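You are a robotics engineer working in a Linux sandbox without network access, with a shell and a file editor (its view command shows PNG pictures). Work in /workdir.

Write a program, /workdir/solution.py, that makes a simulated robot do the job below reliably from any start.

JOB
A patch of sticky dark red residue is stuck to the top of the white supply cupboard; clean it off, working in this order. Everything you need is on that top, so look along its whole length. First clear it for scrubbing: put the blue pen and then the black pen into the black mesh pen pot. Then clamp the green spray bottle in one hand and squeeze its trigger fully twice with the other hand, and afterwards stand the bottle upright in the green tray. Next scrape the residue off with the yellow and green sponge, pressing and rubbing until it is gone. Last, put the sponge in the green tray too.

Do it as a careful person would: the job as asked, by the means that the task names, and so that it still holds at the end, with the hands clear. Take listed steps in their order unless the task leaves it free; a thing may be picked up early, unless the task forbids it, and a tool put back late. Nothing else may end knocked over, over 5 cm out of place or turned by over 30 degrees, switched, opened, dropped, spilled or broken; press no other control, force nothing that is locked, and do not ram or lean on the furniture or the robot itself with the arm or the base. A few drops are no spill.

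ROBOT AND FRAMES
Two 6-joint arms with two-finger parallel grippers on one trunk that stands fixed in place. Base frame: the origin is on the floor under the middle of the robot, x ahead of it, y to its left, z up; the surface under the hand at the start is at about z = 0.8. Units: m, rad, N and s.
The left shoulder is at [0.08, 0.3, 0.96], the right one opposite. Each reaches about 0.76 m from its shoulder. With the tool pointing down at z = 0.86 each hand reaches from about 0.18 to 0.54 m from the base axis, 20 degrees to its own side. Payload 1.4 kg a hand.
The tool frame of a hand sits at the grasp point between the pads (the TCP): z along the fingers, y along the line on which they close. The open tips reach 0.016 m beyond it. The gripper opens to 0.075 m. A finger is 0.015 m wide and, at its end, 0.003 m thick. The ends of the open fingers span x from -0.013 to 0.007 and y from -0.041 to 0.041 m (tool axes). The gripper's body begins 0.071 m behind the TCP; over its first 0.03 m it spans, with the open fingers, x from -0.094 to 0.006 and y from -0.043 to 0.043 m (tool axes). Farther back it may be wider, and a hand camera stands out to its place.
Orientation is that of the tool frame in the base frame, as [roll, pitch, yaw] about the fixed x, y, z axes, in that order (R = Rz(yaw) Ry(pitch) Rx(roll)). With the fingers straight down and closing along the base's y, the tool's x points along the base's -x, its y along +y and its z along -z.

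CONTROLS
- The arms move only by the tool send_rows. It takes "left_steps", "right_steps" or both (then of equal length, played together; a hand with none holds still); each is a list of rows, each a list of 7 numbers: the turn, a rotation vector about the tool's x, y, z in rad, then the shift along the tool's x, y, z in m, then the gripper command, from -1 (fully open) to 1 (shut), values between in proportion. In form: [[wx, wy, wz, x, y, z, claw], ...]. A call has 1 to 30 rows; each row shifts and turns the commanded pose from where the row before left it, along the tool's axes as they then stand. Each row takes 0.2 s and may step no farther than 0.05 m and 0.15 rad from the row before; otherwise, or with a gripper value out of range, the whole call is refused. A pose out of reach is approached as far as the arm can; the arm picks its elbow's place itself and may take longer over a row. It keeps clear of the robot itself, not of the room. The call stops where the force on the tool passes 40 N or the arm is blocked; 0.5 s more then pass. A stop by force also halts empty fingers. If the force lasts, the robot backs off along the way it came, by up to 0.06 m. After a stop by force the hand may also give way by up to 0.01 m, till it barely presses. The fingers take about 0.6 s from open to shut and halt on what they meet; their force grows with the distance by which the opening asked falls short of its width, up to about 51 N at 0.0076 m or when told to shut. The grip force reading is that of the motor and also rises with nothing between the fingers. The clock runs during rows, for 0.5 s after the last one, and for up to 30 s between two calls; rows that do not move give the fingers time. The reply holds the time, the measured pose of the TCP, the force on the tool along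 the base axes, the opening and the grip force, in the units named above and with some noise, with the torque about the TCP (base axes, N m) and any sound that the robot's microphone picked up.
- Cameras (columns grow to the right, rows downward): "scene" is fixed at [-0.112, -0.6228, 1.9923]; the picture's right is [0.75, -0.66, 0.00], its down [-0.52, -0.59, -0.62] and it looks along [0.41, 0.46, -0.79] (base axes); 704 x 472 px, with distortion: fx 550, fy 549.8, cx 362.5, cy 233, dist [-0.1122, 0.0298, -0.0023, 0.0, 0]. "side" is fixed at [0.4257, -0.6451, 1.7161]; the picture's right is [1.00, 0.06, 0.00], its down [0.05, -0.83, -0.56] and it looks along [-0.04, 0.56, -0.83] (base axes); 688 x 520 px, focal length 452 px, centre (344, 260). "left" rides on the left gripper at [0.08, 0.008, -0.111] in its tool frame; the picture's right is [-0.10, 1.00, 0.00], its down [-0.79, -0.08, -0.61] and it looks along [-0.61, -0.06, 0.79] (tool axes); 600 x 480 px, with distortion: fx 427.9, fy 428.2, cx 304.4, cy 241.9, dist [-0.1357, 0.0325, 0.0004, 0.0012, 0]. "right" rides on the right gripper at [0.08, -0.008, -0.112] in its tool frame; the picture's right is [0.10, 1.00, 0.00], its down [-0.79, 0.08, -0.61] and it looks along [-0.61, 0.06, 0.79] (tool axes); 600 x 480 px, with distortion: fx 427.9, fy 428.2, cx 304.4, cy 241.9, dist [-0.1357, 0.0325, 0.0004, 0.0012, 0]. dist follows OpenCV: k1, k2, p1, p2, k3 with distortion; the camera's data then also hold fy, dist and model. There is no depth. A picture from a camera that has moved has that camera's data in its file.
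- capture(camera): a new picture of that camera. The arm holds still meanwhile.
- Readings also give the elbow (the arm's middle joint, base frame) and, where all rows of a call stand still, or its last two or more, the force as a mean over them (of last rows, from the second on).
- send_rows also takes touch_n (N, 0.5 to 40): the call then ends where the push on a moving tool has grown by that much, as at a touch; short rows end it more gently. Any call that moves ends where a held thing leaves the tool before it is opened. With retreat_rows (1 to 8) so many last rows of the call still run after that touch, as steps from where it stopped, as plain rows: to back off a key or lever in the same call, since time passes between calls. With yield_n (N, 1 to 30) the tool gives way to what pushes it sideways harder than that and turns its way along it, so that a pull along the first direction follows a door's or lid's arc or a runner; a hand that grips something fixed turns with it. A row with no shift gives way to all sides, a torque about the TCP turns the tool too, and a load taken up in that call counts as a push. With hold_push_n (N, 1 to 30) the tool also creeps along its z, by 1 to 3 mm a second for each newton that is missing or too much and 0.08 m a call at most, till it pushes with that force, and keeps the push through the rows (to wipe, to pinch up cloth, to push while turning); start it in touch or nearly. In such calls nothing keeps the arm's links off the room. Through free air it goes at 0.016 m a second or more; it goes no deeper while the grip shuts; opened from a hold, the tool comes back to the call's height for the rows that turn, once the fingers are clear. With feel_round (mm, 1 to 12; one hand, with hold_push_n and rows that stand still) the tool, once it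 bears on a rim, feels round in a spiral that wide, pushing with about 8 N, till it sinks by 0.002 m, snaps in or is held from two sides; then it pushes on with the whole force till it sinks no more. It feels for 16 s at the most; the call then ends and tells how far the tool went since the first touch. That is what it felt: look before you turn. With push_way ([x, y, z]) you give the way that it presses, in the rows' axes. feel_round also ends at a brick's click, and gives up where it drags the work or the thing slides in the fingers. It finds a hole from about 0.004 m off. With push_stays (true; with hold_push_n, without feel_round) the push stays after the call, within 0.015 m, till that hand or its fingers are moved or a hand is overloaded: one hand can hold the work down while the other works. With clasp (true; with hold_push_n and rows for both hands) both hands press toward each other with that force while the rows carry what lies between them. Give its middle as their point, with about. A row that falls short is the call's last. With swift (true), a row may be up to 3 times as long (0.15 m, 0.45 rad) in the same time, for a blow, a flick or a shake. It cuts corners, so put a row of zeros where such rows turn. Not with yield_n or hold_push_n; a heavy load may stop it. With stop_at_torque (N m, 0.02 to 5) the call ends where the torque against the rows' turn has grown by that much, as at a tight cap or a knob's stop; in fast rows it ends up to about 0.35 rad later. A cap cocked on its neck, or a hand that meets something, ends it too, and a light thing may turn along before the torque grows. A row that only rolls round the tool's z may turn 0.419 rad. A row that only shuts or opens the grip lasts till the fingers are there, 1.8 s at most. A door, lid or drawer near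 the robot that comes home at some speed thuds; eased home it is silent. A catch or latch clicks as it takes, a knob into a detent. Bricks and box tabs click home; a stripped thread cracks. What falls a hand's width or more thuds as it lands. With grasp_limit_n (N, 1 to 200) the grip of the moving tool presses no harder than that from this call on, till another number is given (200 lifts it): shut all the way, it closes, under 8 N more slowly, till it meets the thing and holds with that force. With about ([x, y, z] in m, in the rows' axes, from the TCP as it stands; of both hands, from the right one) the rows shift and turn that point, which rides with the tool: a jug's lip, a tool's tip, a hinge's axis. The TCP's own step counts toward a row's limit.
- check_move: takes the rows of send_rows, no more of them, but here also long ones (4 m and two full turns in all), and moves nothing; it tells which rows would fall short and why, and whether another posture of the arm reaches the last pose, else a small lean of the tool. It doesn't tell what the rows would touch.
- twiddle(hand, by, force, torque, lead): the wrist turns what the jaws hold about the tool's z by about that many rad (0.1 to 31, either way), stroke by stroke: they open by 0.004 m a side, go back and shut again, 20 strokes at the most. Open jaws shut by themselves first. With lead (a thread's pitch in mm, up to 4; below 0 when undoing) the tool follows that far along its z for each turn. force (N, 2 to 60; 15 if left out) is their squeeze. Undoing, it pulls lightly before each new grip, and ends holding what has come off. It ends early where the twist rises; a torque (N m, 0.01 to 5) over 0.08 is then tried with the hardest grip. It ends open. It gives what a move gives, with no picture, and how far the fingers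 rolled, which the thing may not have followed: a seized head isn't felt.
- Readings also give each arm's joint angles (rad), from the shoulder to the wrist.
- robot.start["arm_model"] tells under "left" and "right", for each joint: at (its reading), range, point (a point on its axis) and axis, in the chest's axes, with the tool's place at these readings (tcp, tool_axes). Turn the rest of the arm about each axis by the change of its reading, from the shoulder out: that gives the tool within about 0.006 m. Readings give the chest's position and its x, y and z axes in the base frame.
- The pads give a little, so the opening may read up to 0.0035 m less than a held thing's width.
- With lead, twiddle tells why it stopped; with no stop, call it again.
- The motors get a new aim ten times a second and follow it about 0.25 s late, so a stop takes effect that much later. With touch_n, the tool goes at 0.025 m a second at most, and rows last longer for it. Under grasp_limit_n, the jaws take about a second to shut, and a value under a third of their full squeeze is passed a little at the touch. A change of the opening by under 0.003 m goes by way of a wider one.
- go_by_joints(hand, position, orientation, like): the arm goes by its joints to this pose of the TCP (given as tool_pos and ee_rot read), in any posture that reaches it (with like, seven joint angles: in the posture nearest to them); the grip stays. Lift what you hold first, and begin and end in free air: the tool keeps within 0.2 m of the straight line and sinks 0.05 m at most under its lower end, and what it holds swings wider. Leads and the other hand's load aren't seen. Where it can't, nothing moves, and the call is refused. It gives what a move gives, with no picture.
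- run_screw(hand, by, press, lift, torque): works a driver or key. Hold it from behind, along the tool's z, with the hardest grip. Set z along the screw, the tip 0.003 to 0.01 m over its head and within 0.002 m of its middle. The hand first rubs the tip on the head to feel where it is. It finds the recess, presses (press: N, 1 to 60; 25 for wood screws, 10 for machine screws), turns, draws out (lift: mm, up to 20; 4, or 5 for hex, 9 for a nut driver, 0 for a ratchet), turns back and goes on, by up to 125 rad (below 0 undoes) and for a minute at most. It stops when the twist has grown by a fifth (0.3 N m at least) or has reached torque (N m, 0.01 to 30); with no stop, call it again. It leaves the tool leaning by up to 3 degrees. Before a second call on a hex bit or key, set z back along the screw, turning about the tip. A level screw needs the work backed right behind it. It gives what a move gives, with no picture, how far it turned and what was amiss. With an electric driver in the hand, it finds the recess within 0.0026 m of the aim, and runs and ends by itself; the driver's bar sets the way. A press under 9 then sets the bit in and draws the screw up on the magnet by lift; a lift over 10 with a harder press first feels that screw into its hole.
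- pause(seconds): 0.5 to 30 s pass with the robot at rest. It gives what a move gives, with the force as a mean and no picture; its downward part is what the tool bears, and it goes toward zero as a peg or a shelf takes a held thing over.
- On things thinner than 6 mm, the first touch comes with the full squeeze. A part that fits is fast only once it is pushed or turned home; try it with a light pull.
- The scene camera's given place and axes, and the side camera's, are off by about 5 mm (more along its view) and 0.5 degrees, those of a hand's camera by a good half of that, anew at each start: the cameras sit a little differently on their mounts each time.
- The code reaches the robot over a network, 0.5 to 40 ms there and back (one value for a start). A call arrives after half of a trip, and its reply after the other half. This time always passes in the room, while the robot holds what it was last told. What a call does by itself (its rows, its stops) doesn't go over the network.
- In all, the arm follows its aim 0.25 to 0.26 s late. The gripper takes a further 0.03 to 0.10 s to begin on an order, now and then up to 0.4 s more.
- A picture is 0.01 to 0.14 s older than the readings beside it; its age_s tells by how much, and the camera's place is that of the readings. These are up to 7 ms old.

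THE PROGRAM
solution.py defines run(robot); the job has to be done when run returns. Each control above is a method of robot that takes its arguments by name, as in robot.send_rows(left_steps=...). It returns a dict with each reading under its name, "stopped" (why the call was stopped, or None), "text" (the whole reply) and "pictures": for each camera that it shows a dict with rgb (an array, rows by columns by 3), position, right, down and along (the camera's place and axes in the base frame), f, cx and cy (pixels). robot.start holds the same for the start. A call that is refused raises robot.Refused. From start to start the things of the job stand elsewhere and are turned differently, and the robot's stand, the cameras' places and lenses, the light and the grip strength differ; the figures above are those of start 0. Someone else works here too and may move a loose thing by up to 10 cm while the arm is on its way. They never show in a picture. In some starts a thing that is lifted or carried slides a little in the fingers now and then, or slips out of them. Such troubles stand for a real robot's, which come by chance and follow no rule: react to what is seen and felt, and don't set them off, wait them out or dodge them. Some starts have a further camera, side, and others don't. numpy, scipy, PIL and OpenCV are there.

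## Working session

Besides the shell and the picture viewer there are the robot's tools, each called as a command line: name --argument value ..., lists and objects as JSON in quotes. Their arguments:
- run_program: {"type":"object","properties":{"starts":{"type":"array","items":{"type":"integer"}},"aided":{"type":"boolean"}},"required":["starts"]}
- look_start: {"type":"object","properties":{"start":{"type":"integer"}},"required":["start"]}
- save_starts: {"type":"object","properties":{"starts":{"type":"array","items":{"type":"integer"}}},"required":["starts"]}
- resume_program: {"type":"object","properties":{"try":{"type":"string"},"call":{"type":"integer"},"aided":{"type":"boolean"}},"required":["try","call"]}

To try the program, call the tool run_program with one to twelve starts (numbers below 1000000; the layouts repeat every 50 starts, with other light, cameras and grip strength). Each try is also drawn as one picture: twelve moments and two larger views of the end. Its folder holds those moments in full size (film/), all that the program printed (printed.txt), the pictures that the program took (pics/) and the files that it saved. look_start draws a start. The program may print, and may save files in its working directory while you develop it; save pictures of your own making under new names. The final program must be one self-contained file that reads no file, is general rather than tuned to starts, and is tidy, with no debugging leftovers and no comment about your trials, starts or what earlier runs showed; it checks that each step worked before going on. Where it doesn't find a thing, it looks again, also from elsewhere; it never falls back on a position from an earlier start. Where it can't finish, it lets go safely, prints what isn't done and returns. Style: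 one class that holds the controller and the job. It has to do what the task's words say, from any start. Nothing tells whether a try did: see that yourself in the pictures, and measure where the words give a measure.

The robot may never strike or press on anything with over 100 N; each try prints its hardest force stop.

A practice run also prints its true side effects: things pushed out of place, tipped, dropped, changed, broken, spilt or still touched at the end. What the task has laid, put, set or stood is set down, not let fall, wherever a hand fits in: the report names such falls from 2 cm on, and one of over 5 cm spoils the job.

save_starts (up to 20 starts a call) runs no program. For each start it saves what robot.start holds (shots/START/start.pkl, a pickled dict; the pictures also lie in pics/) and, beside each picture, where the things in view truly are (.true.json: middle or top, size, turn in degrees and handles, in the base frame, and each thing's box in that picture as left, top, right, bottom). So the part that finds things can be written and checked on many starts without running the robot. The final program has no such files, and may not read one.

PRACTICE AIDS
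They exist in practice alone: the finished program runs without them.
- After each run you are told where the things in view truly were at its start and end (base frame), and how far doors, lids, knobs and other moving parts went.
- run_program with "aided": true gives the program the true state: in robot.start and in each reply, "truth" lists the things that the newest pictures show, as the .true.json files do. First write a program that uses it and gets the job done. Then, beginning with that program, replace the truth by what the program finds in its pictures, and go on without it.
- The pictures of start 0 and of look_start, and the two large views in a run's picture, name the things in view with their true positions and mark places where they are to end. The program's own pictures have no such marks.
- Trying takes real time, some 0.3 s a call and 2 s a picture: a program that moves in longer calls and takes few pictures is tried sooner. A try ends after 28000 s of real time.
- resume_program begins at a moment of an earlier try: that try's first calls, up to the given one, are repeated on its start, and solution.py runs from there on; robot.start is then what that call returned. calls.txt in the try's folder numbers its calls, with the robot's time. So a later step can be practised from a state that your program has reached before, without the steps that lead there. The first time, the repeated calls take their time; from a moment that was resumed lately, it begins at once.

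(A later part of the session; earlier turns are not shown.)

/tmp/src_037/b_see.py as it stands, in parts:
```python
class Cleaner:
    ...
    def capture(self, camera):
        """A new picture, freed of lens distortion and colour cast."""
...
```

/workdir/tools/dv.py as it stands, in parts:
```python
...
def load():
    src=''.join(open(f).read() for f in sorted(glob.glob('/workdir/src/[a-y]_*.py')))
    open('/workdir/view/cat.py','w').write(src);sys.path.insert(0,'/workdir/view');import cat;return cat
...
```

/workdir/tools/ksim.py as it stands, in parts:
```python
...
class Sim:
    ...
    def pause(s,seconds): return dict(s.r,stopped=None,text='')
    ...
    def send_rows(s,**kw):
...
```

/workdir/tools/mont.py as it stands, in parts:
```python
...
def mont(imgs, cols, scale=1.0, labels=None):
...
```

View /workdir/runs/038_start36/film.png

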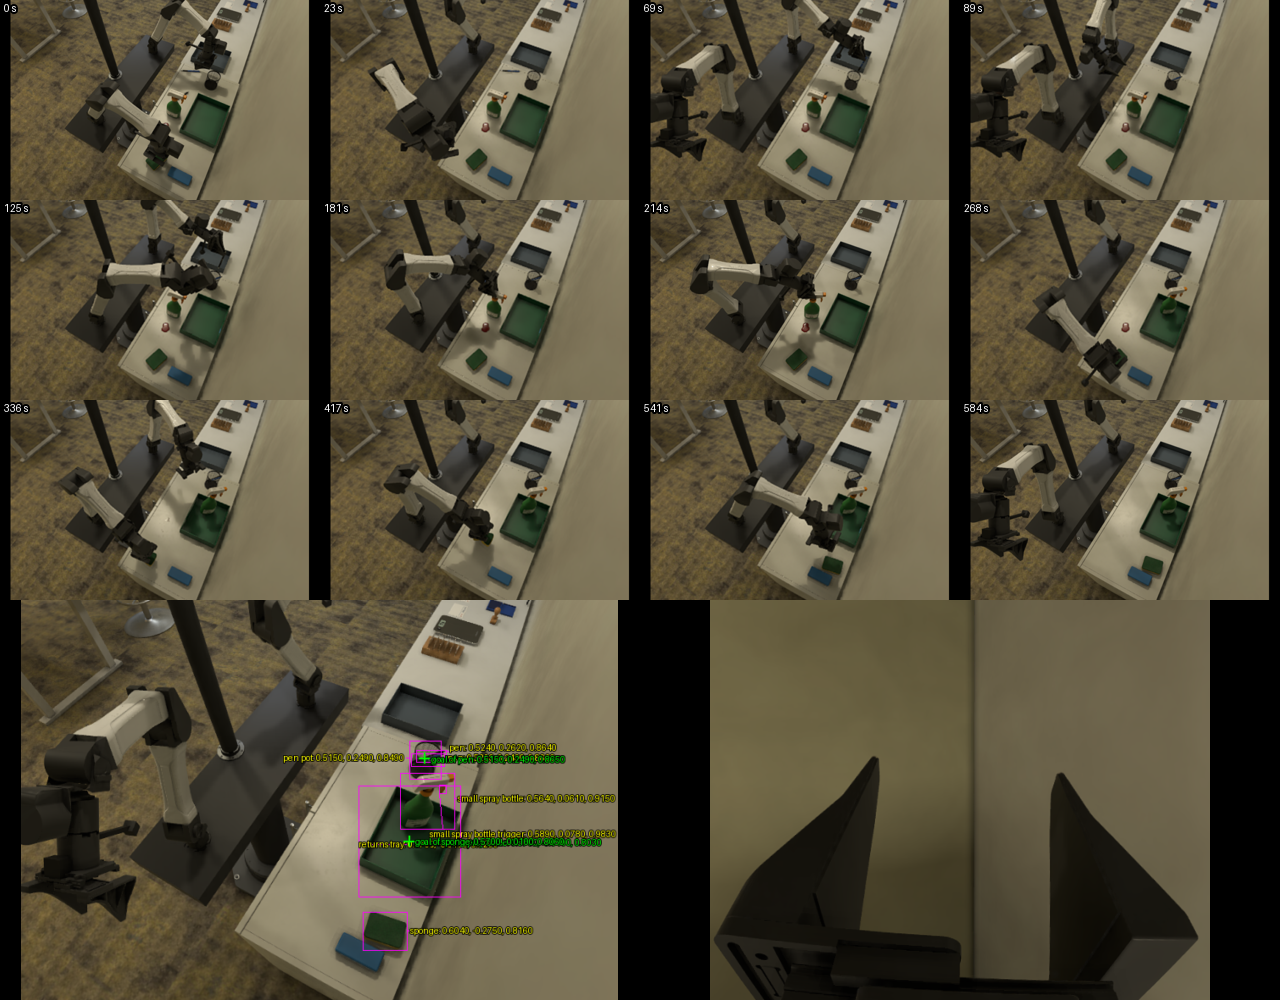

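```bash
cd /workdir; tail -52 runs/038_start36/calls.txt | tr '\n' ';'; echo; ls runs/038_start36/pics | grep png | tail -30 | tr '\n' ' '; cat tools/mont.py; cat tools/replay.py
```

```text
269 497.2 s send_rows;270 503.6 s send_rows;271 503.7 s capture;272 510.5 s send_rows;273 510.5 s capture;274 512.8 s pause;275 514.0 s send_rows;276 515.1 s send_rows;277 519.9 s send_rows;278 524.1 s send_rows;279 524.1 s capture;280 525.8 s pause;281 527.0 s send_rows;282 528.1 s send_rows;283 529.3 s send_rows;284 531.8 s send_rows;285 531.9 s capture;286 533.6 s pause;287 534.7 s send_rows;288 535.8 s send_rows;289 537.0 s send_rows;290 541.2 s send_rows;291 541.2 s capture;292 542.9 s pause;293 544.0 s send_rows;294 545.1 s send_rows;295 546.3 s send_rows;296 549.2 s send_rows;297 549.2 s capture;298 551.0 s pause;299 552.1 s send_rows;300 553.2 s send_rows;301 554.4 s send_rows;302 557.6 s send_rows;303 557.6 s capture;304 559.2 s pause;305 560.4 s send_rows;306 561.5 s send_rows;307 562.7 s send_rows;308 565.6 s send_rows;309 565.6 s capture;310 567.6 s pause;311 568.7 s send_rows;312 569.9 s send_rows;313 571.0 s send_rows;314 575.5 s send_rows;315 575.5 s capture;316 577.0 s pause;317 578.2 s send_rows;318 579.3 s send_rows;319 580.5 s send_rows;320 583.6 s send_rows;
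135_right.png 136_scene.png 137_side.png 152_scene.png 153_side.png 159_right.png 160_scene.png 161_side.png 173_left.png 174_scene.png 177_right.png 180_right.png 182_right.png 185_right.png 222_left.png 258_left.png 293_left.png 295_scene.png 296_side.png 299_scene.png 300_side.png 308_left.png 311_left.png 317_right.png 323_right.png 330_right.png 336_right.png 342_right.png 348_right.png 355_right.png import sys, cv2, numpy as np
def mont(imgs, cols, scale=1.0, labels=None):
    ims=[]
    for i,im in enumerate(imgs):
        im=cv2.resize(im,None,fx=scale,fy=scale,interpolation=cv2.INTER_AREA if scale<1 else cv2.INTER_CUBIC)
        if labels: cv2.putText(im,str(labels[i]),(4,16),cv2.FONT_HERSHEY_SIMPLEX,0.55,(0,255,255),1,cv2.LINE_AA)
        ims.append(im)
    h=max(i.shape[0] for i in ims); w=max(i.shape[1] for i in ims)
    rows=(len(ims)+cols-1)//cols
    out=np.zeros((rows*h,cols*w,3),np.uint8)
    for i,im in enumerate(ims):
        r,c=divmod(i,cols); out[r*h:r*h+im.shape[0],c*w:c*w+im.shape[1]]=im
    return out
if __name__=='__main__':
    out,cols,scale=sys.argv[1],int(sys.argv[2]),float(sys.argv[3])
    fs=sys.argv[4:]
    cv2.imwrite(out,mont([cv2.imread(f) for f in fs],cols,scale,['/'.join(f.split('/')[-3:]).replace('pics/','').replace('.png','') for f in fs]))
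"""replay the looks of a survey log through the current perception"""
import sys;sys.path.insert(0,'/workdir/tools')
from dv import *
def replay(d,verbose=True,mask=True):
    L=pickle.load(open(d+'/log.pkl','rb'));s=int(d.split('start')[1].split('_')[0])%50;T=start_truth(s)
    r=Fake(L[0][2]);c=M.Cleaner(r);spy(c);ims=[]
    for n,kw,rep,note in L[1:]:
        if n!='capture': c.reply=rep;c.target=note['target'];continue
        cam=kw['camera'];r.pic=rep['pictures'][cam];seen=c.look(cam)
        if verbose: print(s,cam[:4],errors(c,T),''.join(sorted(k[0]+k[2] for k in seen)))
        ims.append(picture(c,c.view,mask))
    if not verbose: print(s,errors(c,T))
    return c,ims
if __name__=='__main__':
    ims=[]
    for d in sys.argv[1:]: ims+=replay(d,len(sys.argv)<4)[1]
    cv2.imwrite('view/a.png',mont(ims[:12],4,.75))
```

```bash
cd /workdir && P=runs/038_start36/pics; python3 tools/mont.py view/a.png 3 0.8 $P/293_left.png $P/295_scene.png $P/296_side.png $P/299_scene.png $P/300_side.png $P/308_left.png $P/311_left.png $P/317_right.png $P/323_right.png; sed -n 252,275p runs/038_start36/calls.txt | tr '\n' ';'
```

```text
252 460.8 s send_rows;253 462.5 s send_rows;254 464.0 s send_rows;255 470.0 s send_rows;256 470.0 s capture;257 475.6 s send_rows;258 475.6 s capture;259 476.4 s capture;260 481.3 s send_rows;261 483.6 s send_rows;262 483.6 s capture;263 484.1 s capture;264 487.0 s send_rows;265 488.2 s send_rows;266 489.3 s send_rows;267 490.6 s send_rows;268 492.4 s send_rows;269 497.2 s send_rows;270 503.6 s send_rows;271 503.7 s capture;272 510.5 s send_rows;273 510.5 s capture;274 512.8 s pause;275 514.0 s send_rows;
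```

View /workdir/view/a.png

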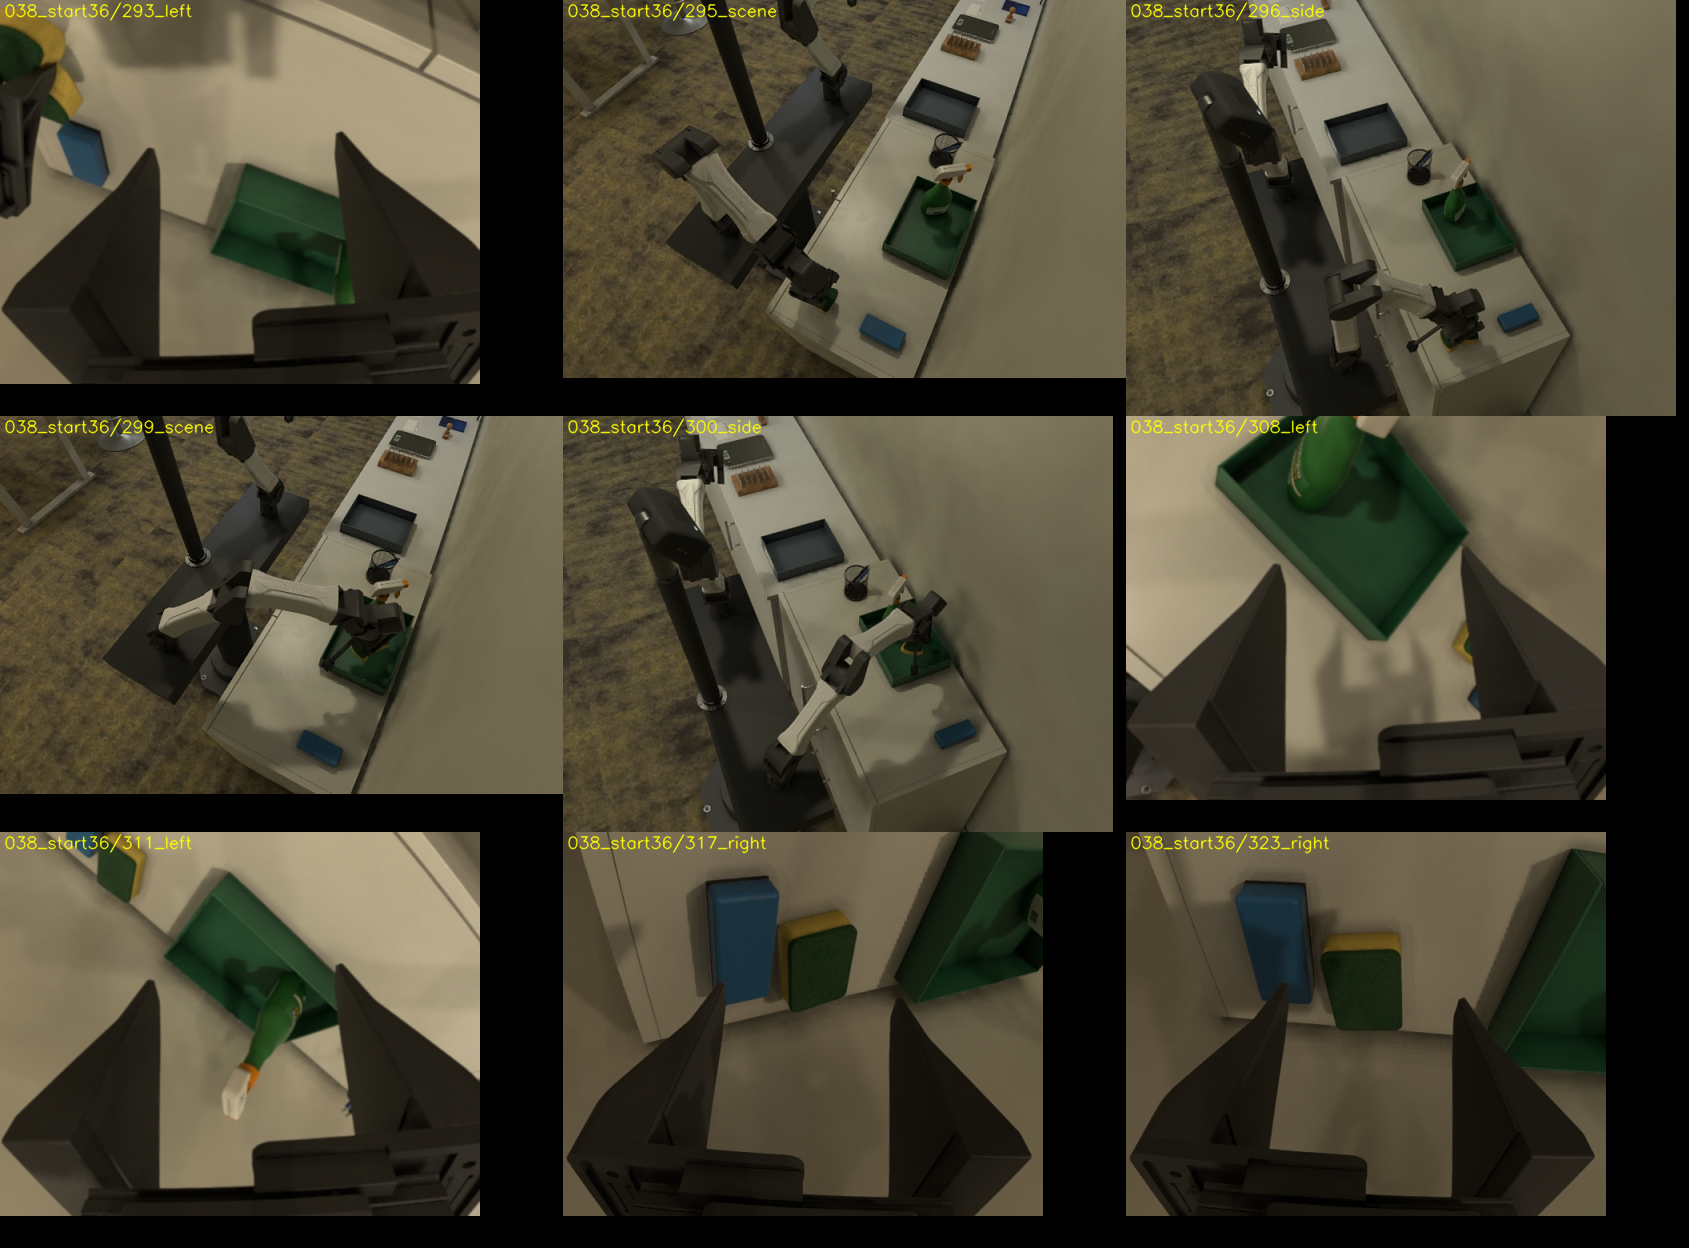

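```bash
cd /workdir && cp solution.py /tmp/final_038.py && cat > solution.py <<'EOF'
def run(robot):
    s = robot.start
    print({k: v for k, v in s.items() if k.startswith('right') or k in ('stopped', 'text')})
    for c in ('right', 'scene', 'side'):
        robot.capture(camera=c)
EOF
```

```text
(no output)
```

resume_program --try "038_start36" --call 267 --aided true

```text
start 36: the program ran to its end; ended at 490 s after 3 calls; force stops 0; side effects: none; picture: runs/039_start36/film.png
truly, at the start (base frame, m): pen middle [0.351, 0.296, 0.805], turned -156.0 degrees; pen pot middle [0.515, 0.249, 0.849], turned -102.0 degrees; pen middle [0.378, 0.068, 0.805], turned -115.0 degrees; small spray bottle middle [0.398, -0.05, 0.912], turned -180.0 degrees; small spray bottle trigger middle [0.429, -0.05, 0.98], turned to -0.0 degrees (shut 0.0, open 20.0); returns tray top [0.57, -0.01, 0.803], turned 0.0 degrees; sponge middle [0.432, -0.331, 0.816]; returns tray middle [0.57, -0.01, 0.825], turned 180.0 degrees; whiteboard wiper middle [0.57, -0.35, 0.814], turned -180.0 degrees; packed tray middle [0.426, 0.55, 0.755], turned -90.0 degrees; right supply cupboard door middle [0.275, -0.249, 0.541], turned to 0.0 degrees (shut 0.0, open 108.0); left supply cupboard door middle [0.275, 0.149, 0.541], turned to 0.0 degrees (shut 0.0, open 108.0)
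truly, at the end (base frame, m): pen middle [0.52, 0.244, 0.863], turned 168.0 degrees; pen pot middle [0.515, 0.249, 0.849], turned -102.0 degrees; pen middle [0.522, 0.257, 0.864], turned 166.0 degrees; small spray bottle middle [0.563, 0.059, 0.915], turned -146.0 degrees; small spray bottle trigger middle [0.588, 0.076, 0.983], turned to -0.0 degrees (shut 0.0, open 20.0); sponge middle [0.578, -0.049, 0.819]; returns tray middle [0.57, -0.01, 0.825], turned 180.0 degrees; whiteboard wiper middle [0.57, -0.35, 0.814], turned -180.0 degrees
truly, parts that move: small spray bottle trigger turns from 0 (shut) to 20 (open) degrees: -0 at the start, -0 to 20 on the way, -0 at the end; right supply cupboard door turns from 0 (shut) to 108 (open) degrees: 0 at the start, 0 to 0 on the way, 0 at the end; left supply cupboard door turns from 0 (shut) to 108 (open) degrees: 0 at the start, 0 to 0 on the way, 0 at the end
{'stopped': None, 'text': "time: 489.7\nleft_tool_pos: [0.158, 0.5506, 1.1582]\nleft_ee_rot: [-3.136, 0.939, -1.932]\nleft_ft_force: [0.8, 0.7, 1.2]\nleft_mean force: [1.3, 0.29, 1.1]\nleft_torque: [-0.01, -0.02, 0.06]\nleft_opening: 0.0743\nleft_grasp_force: 0.0\nleft_joint angles: [-1.196, -0.497, 0.0, 1.702, 1.0, 1.576, 0.009]\nleft_elbow: [0.0212, 0.2016, 1.1918]\nright_tool_pos: [0.5741, -0.0539, 0.8346]\nright_ee_rot: [-3.07, 0.609, -2.023]\nright_ft_force: [-3.5, -1.1, 0.2]\nright_mean force: [-4.49, -2.23, -0.17]\nright_torque: [0.02, 0.01, 0.04]\nright_opening: 0.0748\nright_grasp_force: 0.0\nright_joint angles: [0.394, 0.944, 0.0, 1.087, 0.585, 1.241, -0.613]\nright_elbow: [0.2748, -0.2093, 1.118]\nright joints allow a turn about the tool's z of: [2.618, -1.396]\nchest position: [0.0001, -0.0001, 0.9599]\nchest axes: [[1.0, 0.0, 0.0], [0.0, 1.0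, 0.0], [0.0, 0.0, 1.0]]", 'right_tool_pos': [0.5741, -0.0539, 0.8346], 'right_ee_rot': [-3.07, 0.609, -2.023], 'right_ft_force': [-3.5, -1.1, 0.2], 'right_mean force': [-4.49, -2.23, -0.17], 'right_torque': [0.02, 0.01, 0.04], 'right_opening': 0.0748, 'right_grasp_force': 0.0, 'right_joint angles': [0.394, 0.944, 0.0, 1.087, 0.585, 1.241, -0.613], 'right_elbow': [0.2748, -0.2093, 1.118], "right joints allow a turn about the tool's z of": [2.618, -1.396]}
```

resume_program --try "038_start36" --call 268 --aided true

```text
start 36: the program ran to its end; ended at 492 s after 3 calls; force stops 0; side effects: sponge is still touched; picture: runs/040_start36/film.png
truly, at the start (base frame, m): pen middle [0.351, 0.296, 0.805], turned -156.0 degrees; pen pot middle [0.515, 0.249, 0.849], turned -102.0 degrees; pen middle [0.378, 0.068, 0.805], turned -115.0 degrees; small spray bottle middle [0.398, -0.05, 0.912], turned -180.0 degrees; small spray bottle trigger middle [0.429, -0.05, 0.98], turned to -0.0 degrees (shut 0.0, open 20.0); returns tray top [0.57, -0.01, 0.803], turned 0.0 degrees; sponge middle [0.432, -0.331, 0.816]; returns tray middle [0.57, -0.01, 0.825], turned 180.0 degrees; whiteboard wiper middle [0.57, -0.35, 0.814], turned -180.0 degrees; packed tray middle [0.426, 0.55, 0.755], turned -90.0 degrees; right supply cupboard door middle [0.275, -0.249, 0.541], turned to 0.0 degrees (shut 0.0, open 108.0); left supply cupboard door middle [0.275, 0.149, 0.541], turned to 0.0 degrees (shut 0.0, open 108.0)
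truly, at the end (base frame, m): pen middle [0.52, 0.244, 0.863], turned 168.0 degrees; pen pot middle [0.515, 0.249, 0.849], turned -102.0 degrees; pen middle [0.522, 0.257, 0.864], turned 166.0 degrees; small spray bottle middle [0.563, 0.059, 0.915], turned -146.0 degrees; small spray bottle trigger middle [0.588, 0.076, 0.983], turned to -0.0 degrees (shut 0.0, open 20.0); sponge middle [0.567, -0.072, 0.866]; returns tray middle [0.57, -0.01, 0.825], turned 180.0 degrees; whiteboard wiper middle [0.57, -0.35, 0.814], turned -180.0 degrees
truly, parts that move: small spray bottle trigger turns from 0 (shut) to 20 (open) degrees: -0 at the start, -0 to -0 on the way, -0 at the end; right supply cupboard door turns from 0 (shut) to 108 (open) degrees: 0 at the start, 0 to 0 on the way, 0 at the end; left supply cupboard door turns from 0 (shut) to 108 (open) degrees: 0 at the start, 0 to 0 on the way, 0 at the end
{'stopped': None, 'text': "time: 491.4\nleft_tool_pos: [0.158, 0.5506, 1.1582]\nleft_ee_rot: [-3.136, 0.939, -1.932]\nleft_ft_force: [0.7, 0.7, 1.2]\nleft_torque: [-0.01, -0.02, 0.08]\nleft_opening: 0.0745\nleft_grasp_force: 0.1\nleft_joint angles: [-1.196, -0.497, 0.0, 1.702, 1.0, 1.576, 0.009]\nleft_elbow: [0.0204, 0.1988, 1.1915]\nright_tool_pos: [0.5504, -0.0885, 0.8978]\nright_ee_rot: [-3.086, 0.586, -2.037]\nright_ft_force: [3.8, 1.5, -1.8]\nright_torque: [-0.01, -0.01, -0.06]\nright_opening: 0.0748\nright_grasp_force: 0.1\nright_joint angles: [0.349, 0.756, 0.0, 1.159, 0.74, 1.225, -0.653]\nright_elbow: [0.2489, -0.2321, 1.1538]\nright joints allow a turn about the tool's z of: [2.793, -1.396]\nchest position: [0.0001, -0.0001, 0.9599]\nchest axes: [[1.0, 0.0, 0.0], [0.0, 1.0, 0.0], [0.0, 0.0, 1.0]]", 'right_tool_pos': [0.5504, -0.0885, 0.8978], 'right_ee_rot':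 [-3.086, 0.586, -2.037], 'right_ft_force': [3.8, 1.5, -1.8], 'right_torque': [-0.01, -0.01, -0.06], 'right_opening': 0.0748, 'right_grasp_force': 0.1, 'right_joint angles': [0.349, 0.756, 0.0, 1.159, 0.74, 1.225, -0.653], 'right_elbow': [0.2489, -0.2321, 1.1538], "right joints allow a turn about the tool's z of": [2.793, -1.396]}
```

```bash
cd /workdir && cp /tmp/final_038.py solution.py; ls runs/039_start36/pics runs/040_start36/pics | tail -20; A=$(ls runs/039_start36/pics/*right.png | tail -1); B=$(ls runs/040_start36/pics/*right.png | tail -1); python3 - "$A" "$B" <<'EOF'
import sys,cv2,glob
sys.path.insert(0,'tools')
from mont import mont
a,b=sys.argv[1:]
ims=[cv2.imread(a),cv2.imread(b),cv2.imread('runs/038_start36/pics/185_right.png')]
for r in ('039','040'):
    im=cv2.imread(sorted(glob.glob(f'runs/{r}_start36/pics/*side.png'))[-1]);ims.append(cv2.resize(im[220:380,360:560],None,fx=3,fy=3,interpolation=cv2.INTER_CUBIC))
im=cv2.imread(sorted(glob.glob(f'runs/040_start36/pics/*scene.png'))[-1]);ims.append(cv2.resize(im[220:380,360:560],None,fx=3,fy=3,interpolation=cv2.INTER_CUBIC))
ims=[cv2.convertScaleAbs(i,alpha=1.7) for i in ims]
cv2.imwrite('view/a.png',mont(ims,3,1,['opened','backed off','at grasp','opened','backed off','backed off']))
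EOF
```

```text
runs/039_start36/pics:
308_right.json
308_right.png
309_scene.json
309_scene.png
310_side.json
310_side.png

runs/040_start36/pics:
310_right.json
310_right.png
311_scene.json
311_scene.png
312_side.json
312_side.png
```

View /workdir/view/a.png

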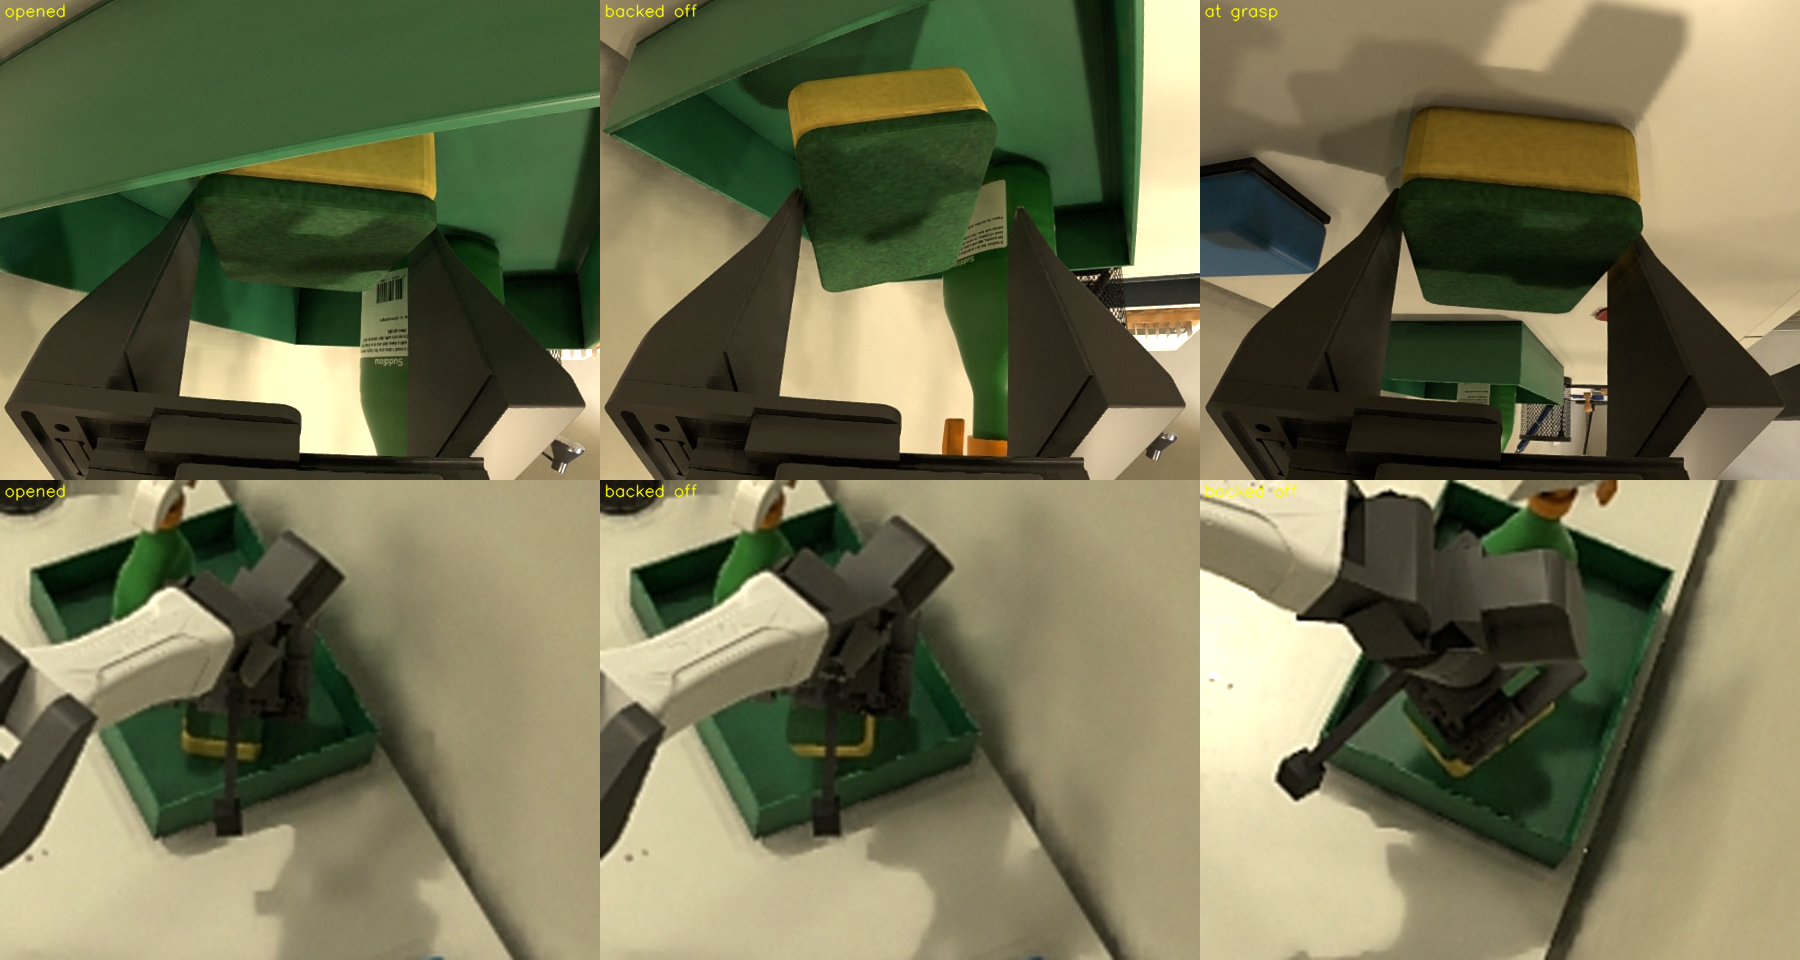

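View /workdir/runs/038_start38/film.png

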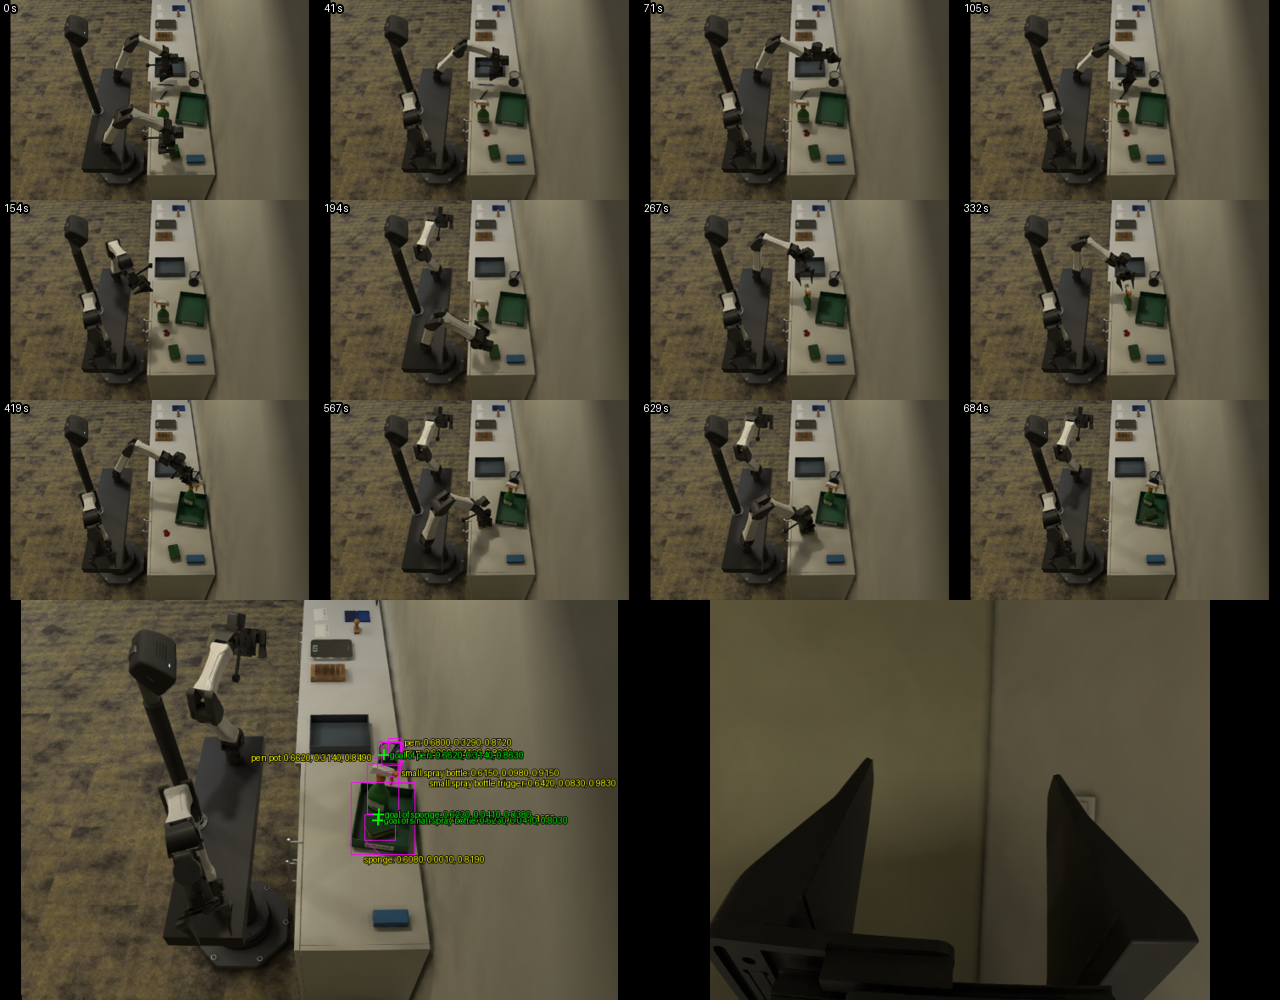

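```bash
cd /workdir && awk '{printf "%s:%s:%s ", $1,$2,substr($4,1,4)}' runs/038_start38/calls.txt | cut -d' ' -f80-300; ls runs/038_start38/pics | grep png | tr '\n' ' '; cat tools/show.py | head -70
```

```text
80:164.4:send 81:164.4:capt 82:166.3:send 83:167.4:send 84:169.0:send 85:169.0:capt 86:171.1:send 87:171.8:go_b 88:172.6:go_b 89:173.4:go_b 90:174.5:go_b 91:175.2:go_b 92:176.3:paus 93:177.8:send 94:179.0:send 95:180.2:send 96:184.1:send 97:184.1:capt 98:189.3:send 99:194.0:send 100:194.0:capt 101:201.3:send 102:203.5:send 103:203.5:capt 104:205.2:send 105:205.2:capt 106:206.8:send 107:207.9:send 108:209.5:send 109:209.5:capt 110:211.5:send 111:212.3:go_b 112:213.1:go_b 113:213.8:go_b 114:214.6:go_b 115:214.7:capt 116:215.7:go_b 117:216.5:go_b 118:217.3:go_b 119:218.1:go_b 120:218.9:go_b 121:219.6:go_b 122:220.4:go_b 123:221.2:go_b 124:222.0:go_b 125:222.8:go_b 126:223.6:go_b 127:224.4:go_b 128:225.1:go_b 129:225.9:go_b 130:226.8:go_b 131:227.6:go_b 132:228.4:go_b 133:229.2:go_b 134:230.0:go_b 135:230.8:go_b 136:231.6:go_b 137:232.4:go_b 138:233.2:go_b 139:234.0:go_b 140:234.7:go_b 141:234.8:capt 142:235.2:capt 143:235.6:capt 144:237.0:go_b 145:237.7:go_b 146:238.5:go_b 147:240.4:send 148:241.6:send 149:242.8:send 150:244.2:send 151:246.9:send 152:252.7:send 153:256.8:send 154:256.8:capt 155:263.2:send 156:263.2:capt 157:265.3:send 158:265.3:capt 159:266.9:send 160:268.5:send 161:268.5:capt 162:270.3:send 163:271.1:go_b 164:271.9:go_b 165:272.7:go_b 166:273.9:go_b 167:274.7:go_b 168:275.7:paus 169:277.2:send 170:278.4:send 171:279.6:send 172:283.0:send 173:286.3:send 174:286.4:capt 175:291.9:send 176:294.5:send 177:294.5:capt 178:296.3:send 179:296.4:capt 180:297.9:send 181:299.5:send 182:299.5:capt 183:301.6:send 184:302.4:go_b 185:303.2:go_b 186:303.9:go_b 187:305.2:go_b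 188:306.0:go_b 189:307.0:paus 190:308.8:send 191:309.9:send 192:311.1:send 193:314.3:send 194:316.9:send 195:316.9:capt 196:322.7:send 197:325.0:send 198:327.6:send 199:327.6:capt 200:329.3:send 201:329.3:capt 202:330.8:send 203:332.3:send 204:332.4:capt 205:334.2:send 206:335.0:go_b 207:335.7:go_b 208:336.5:go_b 209:337.7:go_b 210:338.4:go_b 211:339.5:paus 212:340.8:send 213:342.0:send 214:343.1:send 215:346.0:send 216:349.6:send 217:349.6:capt 218:356.0:send 219:358.3:send 220:358.4:capt 221:360.4:send 222:360.4:capt 223:362.4:send 224:364.0:send 225:364.0:capt 226:366.2:send 227:367.0:go_b 228:367.8:go_b 229:368.6:go_b 230:369.3:go_b 231:369.4:capt 232:371.1:go_b 233:371.9:go_b 234:372.6:go_b 235:373.4:go_b 236:374.2:go_b 237:375.0:go_b 238:375.8:go_b 239:376.6:go_b 240:377.3:go_b 241:378.1:go_b 242:378.9:go_b 243:378.9:capt 244:384.5:send 245:384.5:capt 246:386.3:send 247:386.3:capt 248:387.9:send 249:389.4:send 250:389.4:capt 251:391.3:send 252:392.6:send 253:394.0:send 254:395.3:send 255:397.1:send 256:402.3:send 257:402.3:capt 258:402.9:capt 259:403.8:capt 260:406.2:go_b 261:407.0:go_b 262:407.8:go_b 263:408.6:go_b 264:409.4:go_b 265:410.3:go_b 266:411.1:go_b 267:411.9:go_b 268:412.7:go_b 269:413.5:go_b 270:413.6:capt 271:414.0:capt 272:415.1:go_b 273:415.9:go_b 274:416.7:go_b 275:417.5:go_b 276:418.3:go_b 277:418.3:capt 278:418.5:capt 279:418.9:capt 280:420.1:go_b 281:420.9:go_b 282:423.2:send 283:424.4:send 284:425.5:send 285:427.1:send 286:428.8:send 287:431.5:send 288:434.6:send 289:434.7:capt 290:435.1:capt 291:441.4:send 292:445.2:send 293:445.2:capt 294:449.1:send 295:449.2:capt 296:450.8:send 297:450.8:capt 298:452.3:send 299:453.8:send 300:453.9:capt
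000_left.png 000_right.png 000_scene.png 000_side.png 009_scene.png 010_side.png 013_right.png 017_left.png 019_left.png 022_left.png 024_left.png 029_left.png 032_left.png 038_right.png 041_scene.png 042_side.png 047_left.png 053_left.png 056_left.png 059_left.png 061_left.png 064_left.png 068_left.png 074_right.png 076_scene.png 077_side.png 084_left.png 090_left.png 092_left.png 095_left.png 099_left.png 101_left.png 105_left.png 119_left.png 123_right.png 126_right.png 129_right.png 133_right.png 139_right.png 167_right.png 168_scene.png 169_side.png 181_left.png 183_left.png 185_left.png 189_left.png 203_left.png 206_left.png 208_left.png 212_left.png 226_left.png 230_left.png 232_left.png 236_left.png 249_left.png 253_left.png 255_left.png 258_left.png 264_left.png 277_left.png 279_right.png 281_right.png 284_right.png 292_left.png 293_scene.png 294_side.png 305_scene.png 306_side.png 312_left.png 313_scene.png 314_side.png 324_left.png 325_scene.png 328_right.png 330_right.png 332_right.png 335_right.png 370_left.png 372_left.png 406_left.png 439_left.png 441_scene.png 442_side.png 445_scene.png 446_side.png 454_left.png """show.py run [first last] : list the calls;  show.py run pics i j k.. [-r raw] [-sN scale] : redo these looks with the current code"""
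import sys;sys.path.insert(0,'/workdir/tools')
from dv import *
import copy
def openlog(d):
    d=d if '/' in d else glob.glob('/workdir/runs/'+d.replace(':','_start'))[0]
    return pickle.load(open(d+'/log.pkl','rb'))
def restore(L,i):
    r=Fake(L[0][2]);c=M.Cleaner(r);k=max([j for j in range(i+1) if L[j][0]=='capture'],default=None)
    if k: c.covariance=L[k][3]['snap']['covariance'].copy()
    c.__dict__.update(copy.deepcopy(L[i][3]['snap']));c.reply=next(L[j][2] for j in range(i,-1,-1) if L[j][0]!='capture');spy(c)
    if L[i][0]=='capture': r.pic=L[i][2]['pictures'][L[i][1]['camera']]
    return c
def listing(L,a=1,b=None):
    for i,(n,kw,rep,note) in list(enumerate(L))[a:b]:
        fn='<'.join(f for f in note['fn'] if f not in('hop','send','follow','capture','look','run','g'))[:44]
        if n=='capture':
            c=restore(L,i);seen=c.look(kw['camera'],note['wanted'] or ());print(i,'PIC',kw['camera'],fn,'::',versus(c,rep.get('truth',[]),seen),'UNSEEN' if set(c.holder)-seen else '');continue
        c=restore(L,i);h=next((k[:-6] for k in kw if k.endswith('_steps')),kw.get('hand','left'))
        print(i,h[0],len(kw.get(h+'_steps',[])),fn,'t%.0f'%rep['time'],np.round(c.tool(h)[:3,3],3),'miss',np.round(1e3*(M.forward(h,c.joints(h))-M.forward(h,c.target[h]))[:3,3]).astype(int),'op %.4f gf %.0f'%(rep[h+'_opening'],rep[h+'_grasp_force']),'F',np.round(rep[h+'_ft_force']).astype(int),(rep['stopped'] or '')[:70],*[l[:60] for l in rep['text'].split('\n') if 'heard' in l or 'out of reach' in l])
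def pics(L,idx,raw=False):
    ims=[]
    for i in idx:
        c=restore(L,i);cam=L[i][1]['camera']
        if raw: im=np.ascontiguousarray(np.array(c.robot.pic['rgb'])[...,::-1]);seen=[]
        else: seen=c.look(cam,L[i][3]['wanted'] or ());im=picture(c,c.view)
        cv2.putText(im,'%d %s'%(i,' '.join(sorted(k[:3] for k in seen))),(4,im.shape[0]-8),0,.8,(0,255,255),2);ims.append(im)
    return ims
if __name__=='__main__':
    a=[x for x in sys.argv[1:] if x[0]!='-'];o=[x for x in sys.argv[1:] if x[0]=='-'];L=openlog(a[0])
    if a[1:2]==['pics']:
        idx=[j for x in a[2:] for j in (range(int(x.split(':')[0]),min(len(L),int(x.split(':')[1])+1)) if ':' in x else [int(x)]) if L[j][0]=='capture']
        if '-h' in o: idx=[j for j in idx if L[j][1]['camera'] in M.SIDES]
        sc=next((float(x[2:]) for x in o if x[1]=='s'),.6);cv2.imwrite('/workdir/view/a.png',mont(pics(L,idx,'-r' in o),min(len(idx),int(2.5/sc)),sc))
    else: listing(L,*map(int,a[1:]))
def rectified(L,i,centre,half=.1,res=.0005):
    c=restore(L,i);v=c.capture(L[i][1]['camera']);g=np.mgrid[half:-half:-res,half:-half:-res].transpose(1,2,0)+centre
    im=M.sample(v.rgb,c.top_pixels(v,g));im=np.clip(np.nan_to_num(im[...,::-1])**.8*210,0,255).astype('uint8');cv2.putText(im,str(i),(4,20),0,.7,(0,255,255),2);return im
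```

```bash
cd /workdir && grep -n SETBACK runs/029_start27/notes.txt; OMP_NUM_THREADS=1 python3 - <<'EOF'
import sys;sys.path.insert(0,'/workdir/tools')
import pickle,numpy as np
L=pickle.load(open('runs/029_start27/log.pkl','rb'))
for i,(n,kw,rep,note) in enumerate(L):
    if note and 'lift_bottle' in note['fn'] and 'reach_for' not in note['fn'] and n!='capture':
        h=next((k[:-6] for k in kw if k.endswith('_steps')),kw.get('hand'))
        b=[t for t in rep.get('truth',[]) if t.get('name')=='small spray bottle']
        print(i,n[:4],h,'t%.1f'%rep['time'],rep[h+'_tool_pos'],'op',rep[h+'_opening'],'gf',rep[h+'_grasp_force'],rep[h+'_ft_force'],(rep['stopped'] or '')[:90],[l[:70] for l in rep['text'].split('\n') if 'heard' in l])
EOF
cat > solution.py <<'EOF'
import numpy as np
def run(robot):
    s = robot.start
    print({k: v for k, v in s.items() if k.startswith('left') or k in ('stopped',)})
    robot.capture(camera='left')
    r = robot.pause(seconds=0.5)
    print({k: v for k, v in r.items() if k in ('left_opening','left_grasp_force')})
EOF
```

```text
9:105: SETBACK the bottle slipped out of the fingers
12:133: SETBACK the bottle slipped out of the fingers
15:150: SETBACK the bottle has moved
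100 send right t196.3 [0.4478, 0.0314, 0.9999] op 0.0237 gf 50.2 [-3.2, -2.9, 0.0]  []
101 go_b right t197.1 [0.4483, 0.0311, 1.0004] op 0.0237 gf 49.6 [-5.6, -3.3, -2.2]  []
102 go_b right t197.8 [0.4479, 0.0318, 1.0013] op 0.0237 gf 50.0 [-3.3, -2.5, -5.5]  []
103 go_b right t198.5 [0.4529, 0.0356, 1.0175] op 0.0247 gf 0.1 [-0.1, -0.2, -5.1]  []
104 go_b right t199.3 [0.4587, 0.0389, 1.0745] op 0.0003 gf 35.6 [-1.9, -1.3, -4.2]  []
126 send right t238.8 [0.4492, 0.031, 1.0002] op 0.0237 gf 50.1 [-2.5, -2.1, 0.6]  []
127 go_b right t239.5 [0.4491, 0.0313, 1.001] op 0.0237 gf 49.5 [-2.3, -1.1, -4.9]  []
128 go_b right t240.3 [0.4487, 0.0321, 1.002] op 0.0237 gf 49.6 [0.0, -0.3, -7.9]  []
129 go_b right t241.0 [0.4498, 0.0315, 1.0114] op 0.0237 gf 50.3 [-0.5, 0.4, -8.6]  []
130 go_b right t241.8 [0.4554, 0.0358, 1.0747] op 0.0256 gf 0.0 [0.1, 0.2, -1.0]  []
131 go_b right t242.9 [0.457, 0.0366, 1.0803] op 0.0001 gf 36.1 [0.3, 0.5, -0.5] stopped (right hand): the held thing left the tool; the commanded pose is now the measured []
132 go_b right t243.7 [0.457, 0.0366, 1.0803] op 0.0001 gf 36.2 [0.0, -0.5, 0.3]  []
170 send right t321.5 [0.4495, 0.0322, 0.9997] op 0.0238 gf 50.1 [-1.3, -1.6, 0.8]  []
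171 go_b right t322.2 [0.4496, 0.0327, 1.0002] op 0.0238 gf 50.1 [-5.4, -3.8, -4.4]  []
172 go_b right t323.0 [0.4497, 0.0333, 1.0011] op 0.0238 gf 50.4 [-3.9, -2.4, -5.3]  []
173 go_b right t323.7 [0.4502, 0.0331, 1.0033] op 0.0238 gf 50.4 [-1.2, -0.9, -8.6]  []
174 go_b right t324.5 [0.4511, 0.0324, 1.0245] op 0.0238 gf 49.7 [1.5, 0.3, -9.0]  []
175 go_b right t325.2 [0.4511, 0.0319, 1.0245] op 0.0238 gf 49.9 [0.0, 0.2, -8.3]  []
211 send left t373.5 [0.4168, 0.0757, 1.0044] op 0.0237 gf 50.0 [-1.2, 1.2, 2.5]  []
212 go_b left t374.2 [0.4164, 0.0758, 1.0049] op 0.0237 gf 50.6 [0.9, 1.0, -1.3]  []
213 go_b left t374.9 [0.4161, 0.0758, 1.0055] op 0.0237 gf 50.7 [-6.1, 1.6, -7.8]  []
214 go_b left t375.7 [0.4157, 0.0762, 1.0173] op 0.0237 gf 50.1 [-1.8, 0.0, -8.2]  []
215 go_b left t376.4 [0.4164, 0.0753, 1.0263] op 0.0237 gf 49.7 [-0.4, 1.7, -8.8]  []
```

resume_program --try "038_start38" --call 89 --aided true

```text
start 38: the program ran to its end; ended at 174 s after 2 calls; force stops 0; side effects: none; picture: runs/041_start38/film.png
truly, at the start (base frame, m): pen middle [0.437, 0.295, 0.805], turned 175.0 degrees; pen pot middle [0.662, 0.314, 0.849], turned -171.0 degrees; pen middle [0.419, 0.182, 0.805], turned 60.0 degrees; small spray bottle middle [0.41, -0.045, 0.912], turned -3.0 degrees; small spray bottle trigger middle [0.379, -0.043, 0.98], turned to -0.0 degrees (shut 0.0, open 20.0); returns tray top [0.622, 0.042, 0.803], turned 170.0 degrees; sponge middle [0.487, -0.302, 0.816]; returns tray middle [0.622, 0.042, 0.825], turned -10.0 degrees; whiteboard wiper middle [0.62, -0.35, 0.814], turned -180.0 degrees; packed tray middle [0.476, 0.55, 0.755], turned -90.0 degrees; right supply cupboard door middle [0.325, -0.249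, 0.541], turned to 0.0 degrees (shut 0.0, open 108.0); left supply cupboard door middle [0.325, 0.149, 0.541], turned to 0.0 degrees (shut 0.0, open 108.0)
truly, at the end (base frame, m): pen middle [0.668, 0.314, 0.862], turned -168.0 degrees; pen pot middle [0.662, 0.314, 0.849], turned -171.0 degrees; pen middle [0.681, 0.329, 0.872], turned -4.0 degrees; small spray bottle middle [0.411, -0.042, 0.912], turned -4.0 degrees; small spray bottle trigger middle [0.38, -0.04, 0.98], turned to -0.0 degrees (shut 0.0, open 20.0); returns tray top [0.622, 0.042, 0.803], turned 170.0 degrees; sponge middle [0.487, -0.302, 0.816]; returns tray middle [0.622, 0.042, 0.825], turned -10.0 degrees; whiteboard wiper middle [0.62, -0.35, 0.814], turned -180.0 degrees
truly, parts that move: small spray bottle trigger turns from 0 (shut) to 20 (open) degrees: -0 at the start, -0 to -0 on the way, -0 at the end; right supply cupboard door turns from 0 (shut) to 108 (open) degrees: 0 at the start, 0 to 0 on the way, 0 at the end; left supply cupboard door turns from 0 (shut) to 108 (open) degrees: 0 at the start, 0 to 0 on the way, 0 at the end
{'stopped': None, 'left_tool_pos': [0.4261, -0.045, 1.0596], 'left_ee_rot': [-3.068, 1.334, -3.113], 'left_ft_force': [1.7, -3.4, 0.1], 'left_torque': [0.06, 0.11, -0.08], 'left_opening': 0.0043, 'left_grasp_force': 0.0, 'left_joint angles': [1.004, 0.243, 0.0, 1.752, -0.028, 2.487, 0.339], 'left_elbow': [0.1051, 0.2301, 1.2158]}
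{'left_opening': 0.0002, 'left_grasp_force': 41.9}
```

```bash
cd /workdir && cat > tools/exp6.py <<'EOF'
import numpy as np
from scipy.spatial.transform import Rotation as R
def run(robot):
    st = {'r': robot.start}
    def rot(): return R.from_euler('xyz', st['r']['right_ee_rot']).as_matrix()
    def mv(v, n=8, claw=-1, world=False, **o):
        v = rot().T @ np.array(v) if world else np.array(v, float)
        st['r'] = robot.send_rows(right_steps=[[0, 0, 0, *map(float, v / n), claw]] * n, **o)
    def see(tag):
        r = robot.capture(camera='right')
        t = [t for t in r.get('truth', []) if 'sponge' in str(t.get('name', t))]
        print(tag, st['r']['right_tool_pos'], st['r']['right_opening'], [(x.get('middle'), x.get('size')) for x in t])
        return t[0]['middle'][2] if t else None
    see('start')
    PLAN
EOF
python3 - <<'EOF'
s=open('/workdir/tools/exp6.py').read().replace("PLAN","""mv((0,0,-.02),4);see('z-20')
    mv((0,0,-.02),4);see('z-40')
    mv((0,0,-.02),4);see('z-60')
    mv((0,0,0),10);see('wait')""")
open('/workdir/solution.py','w').write(s)
EOF
```

```text
(no output)
```

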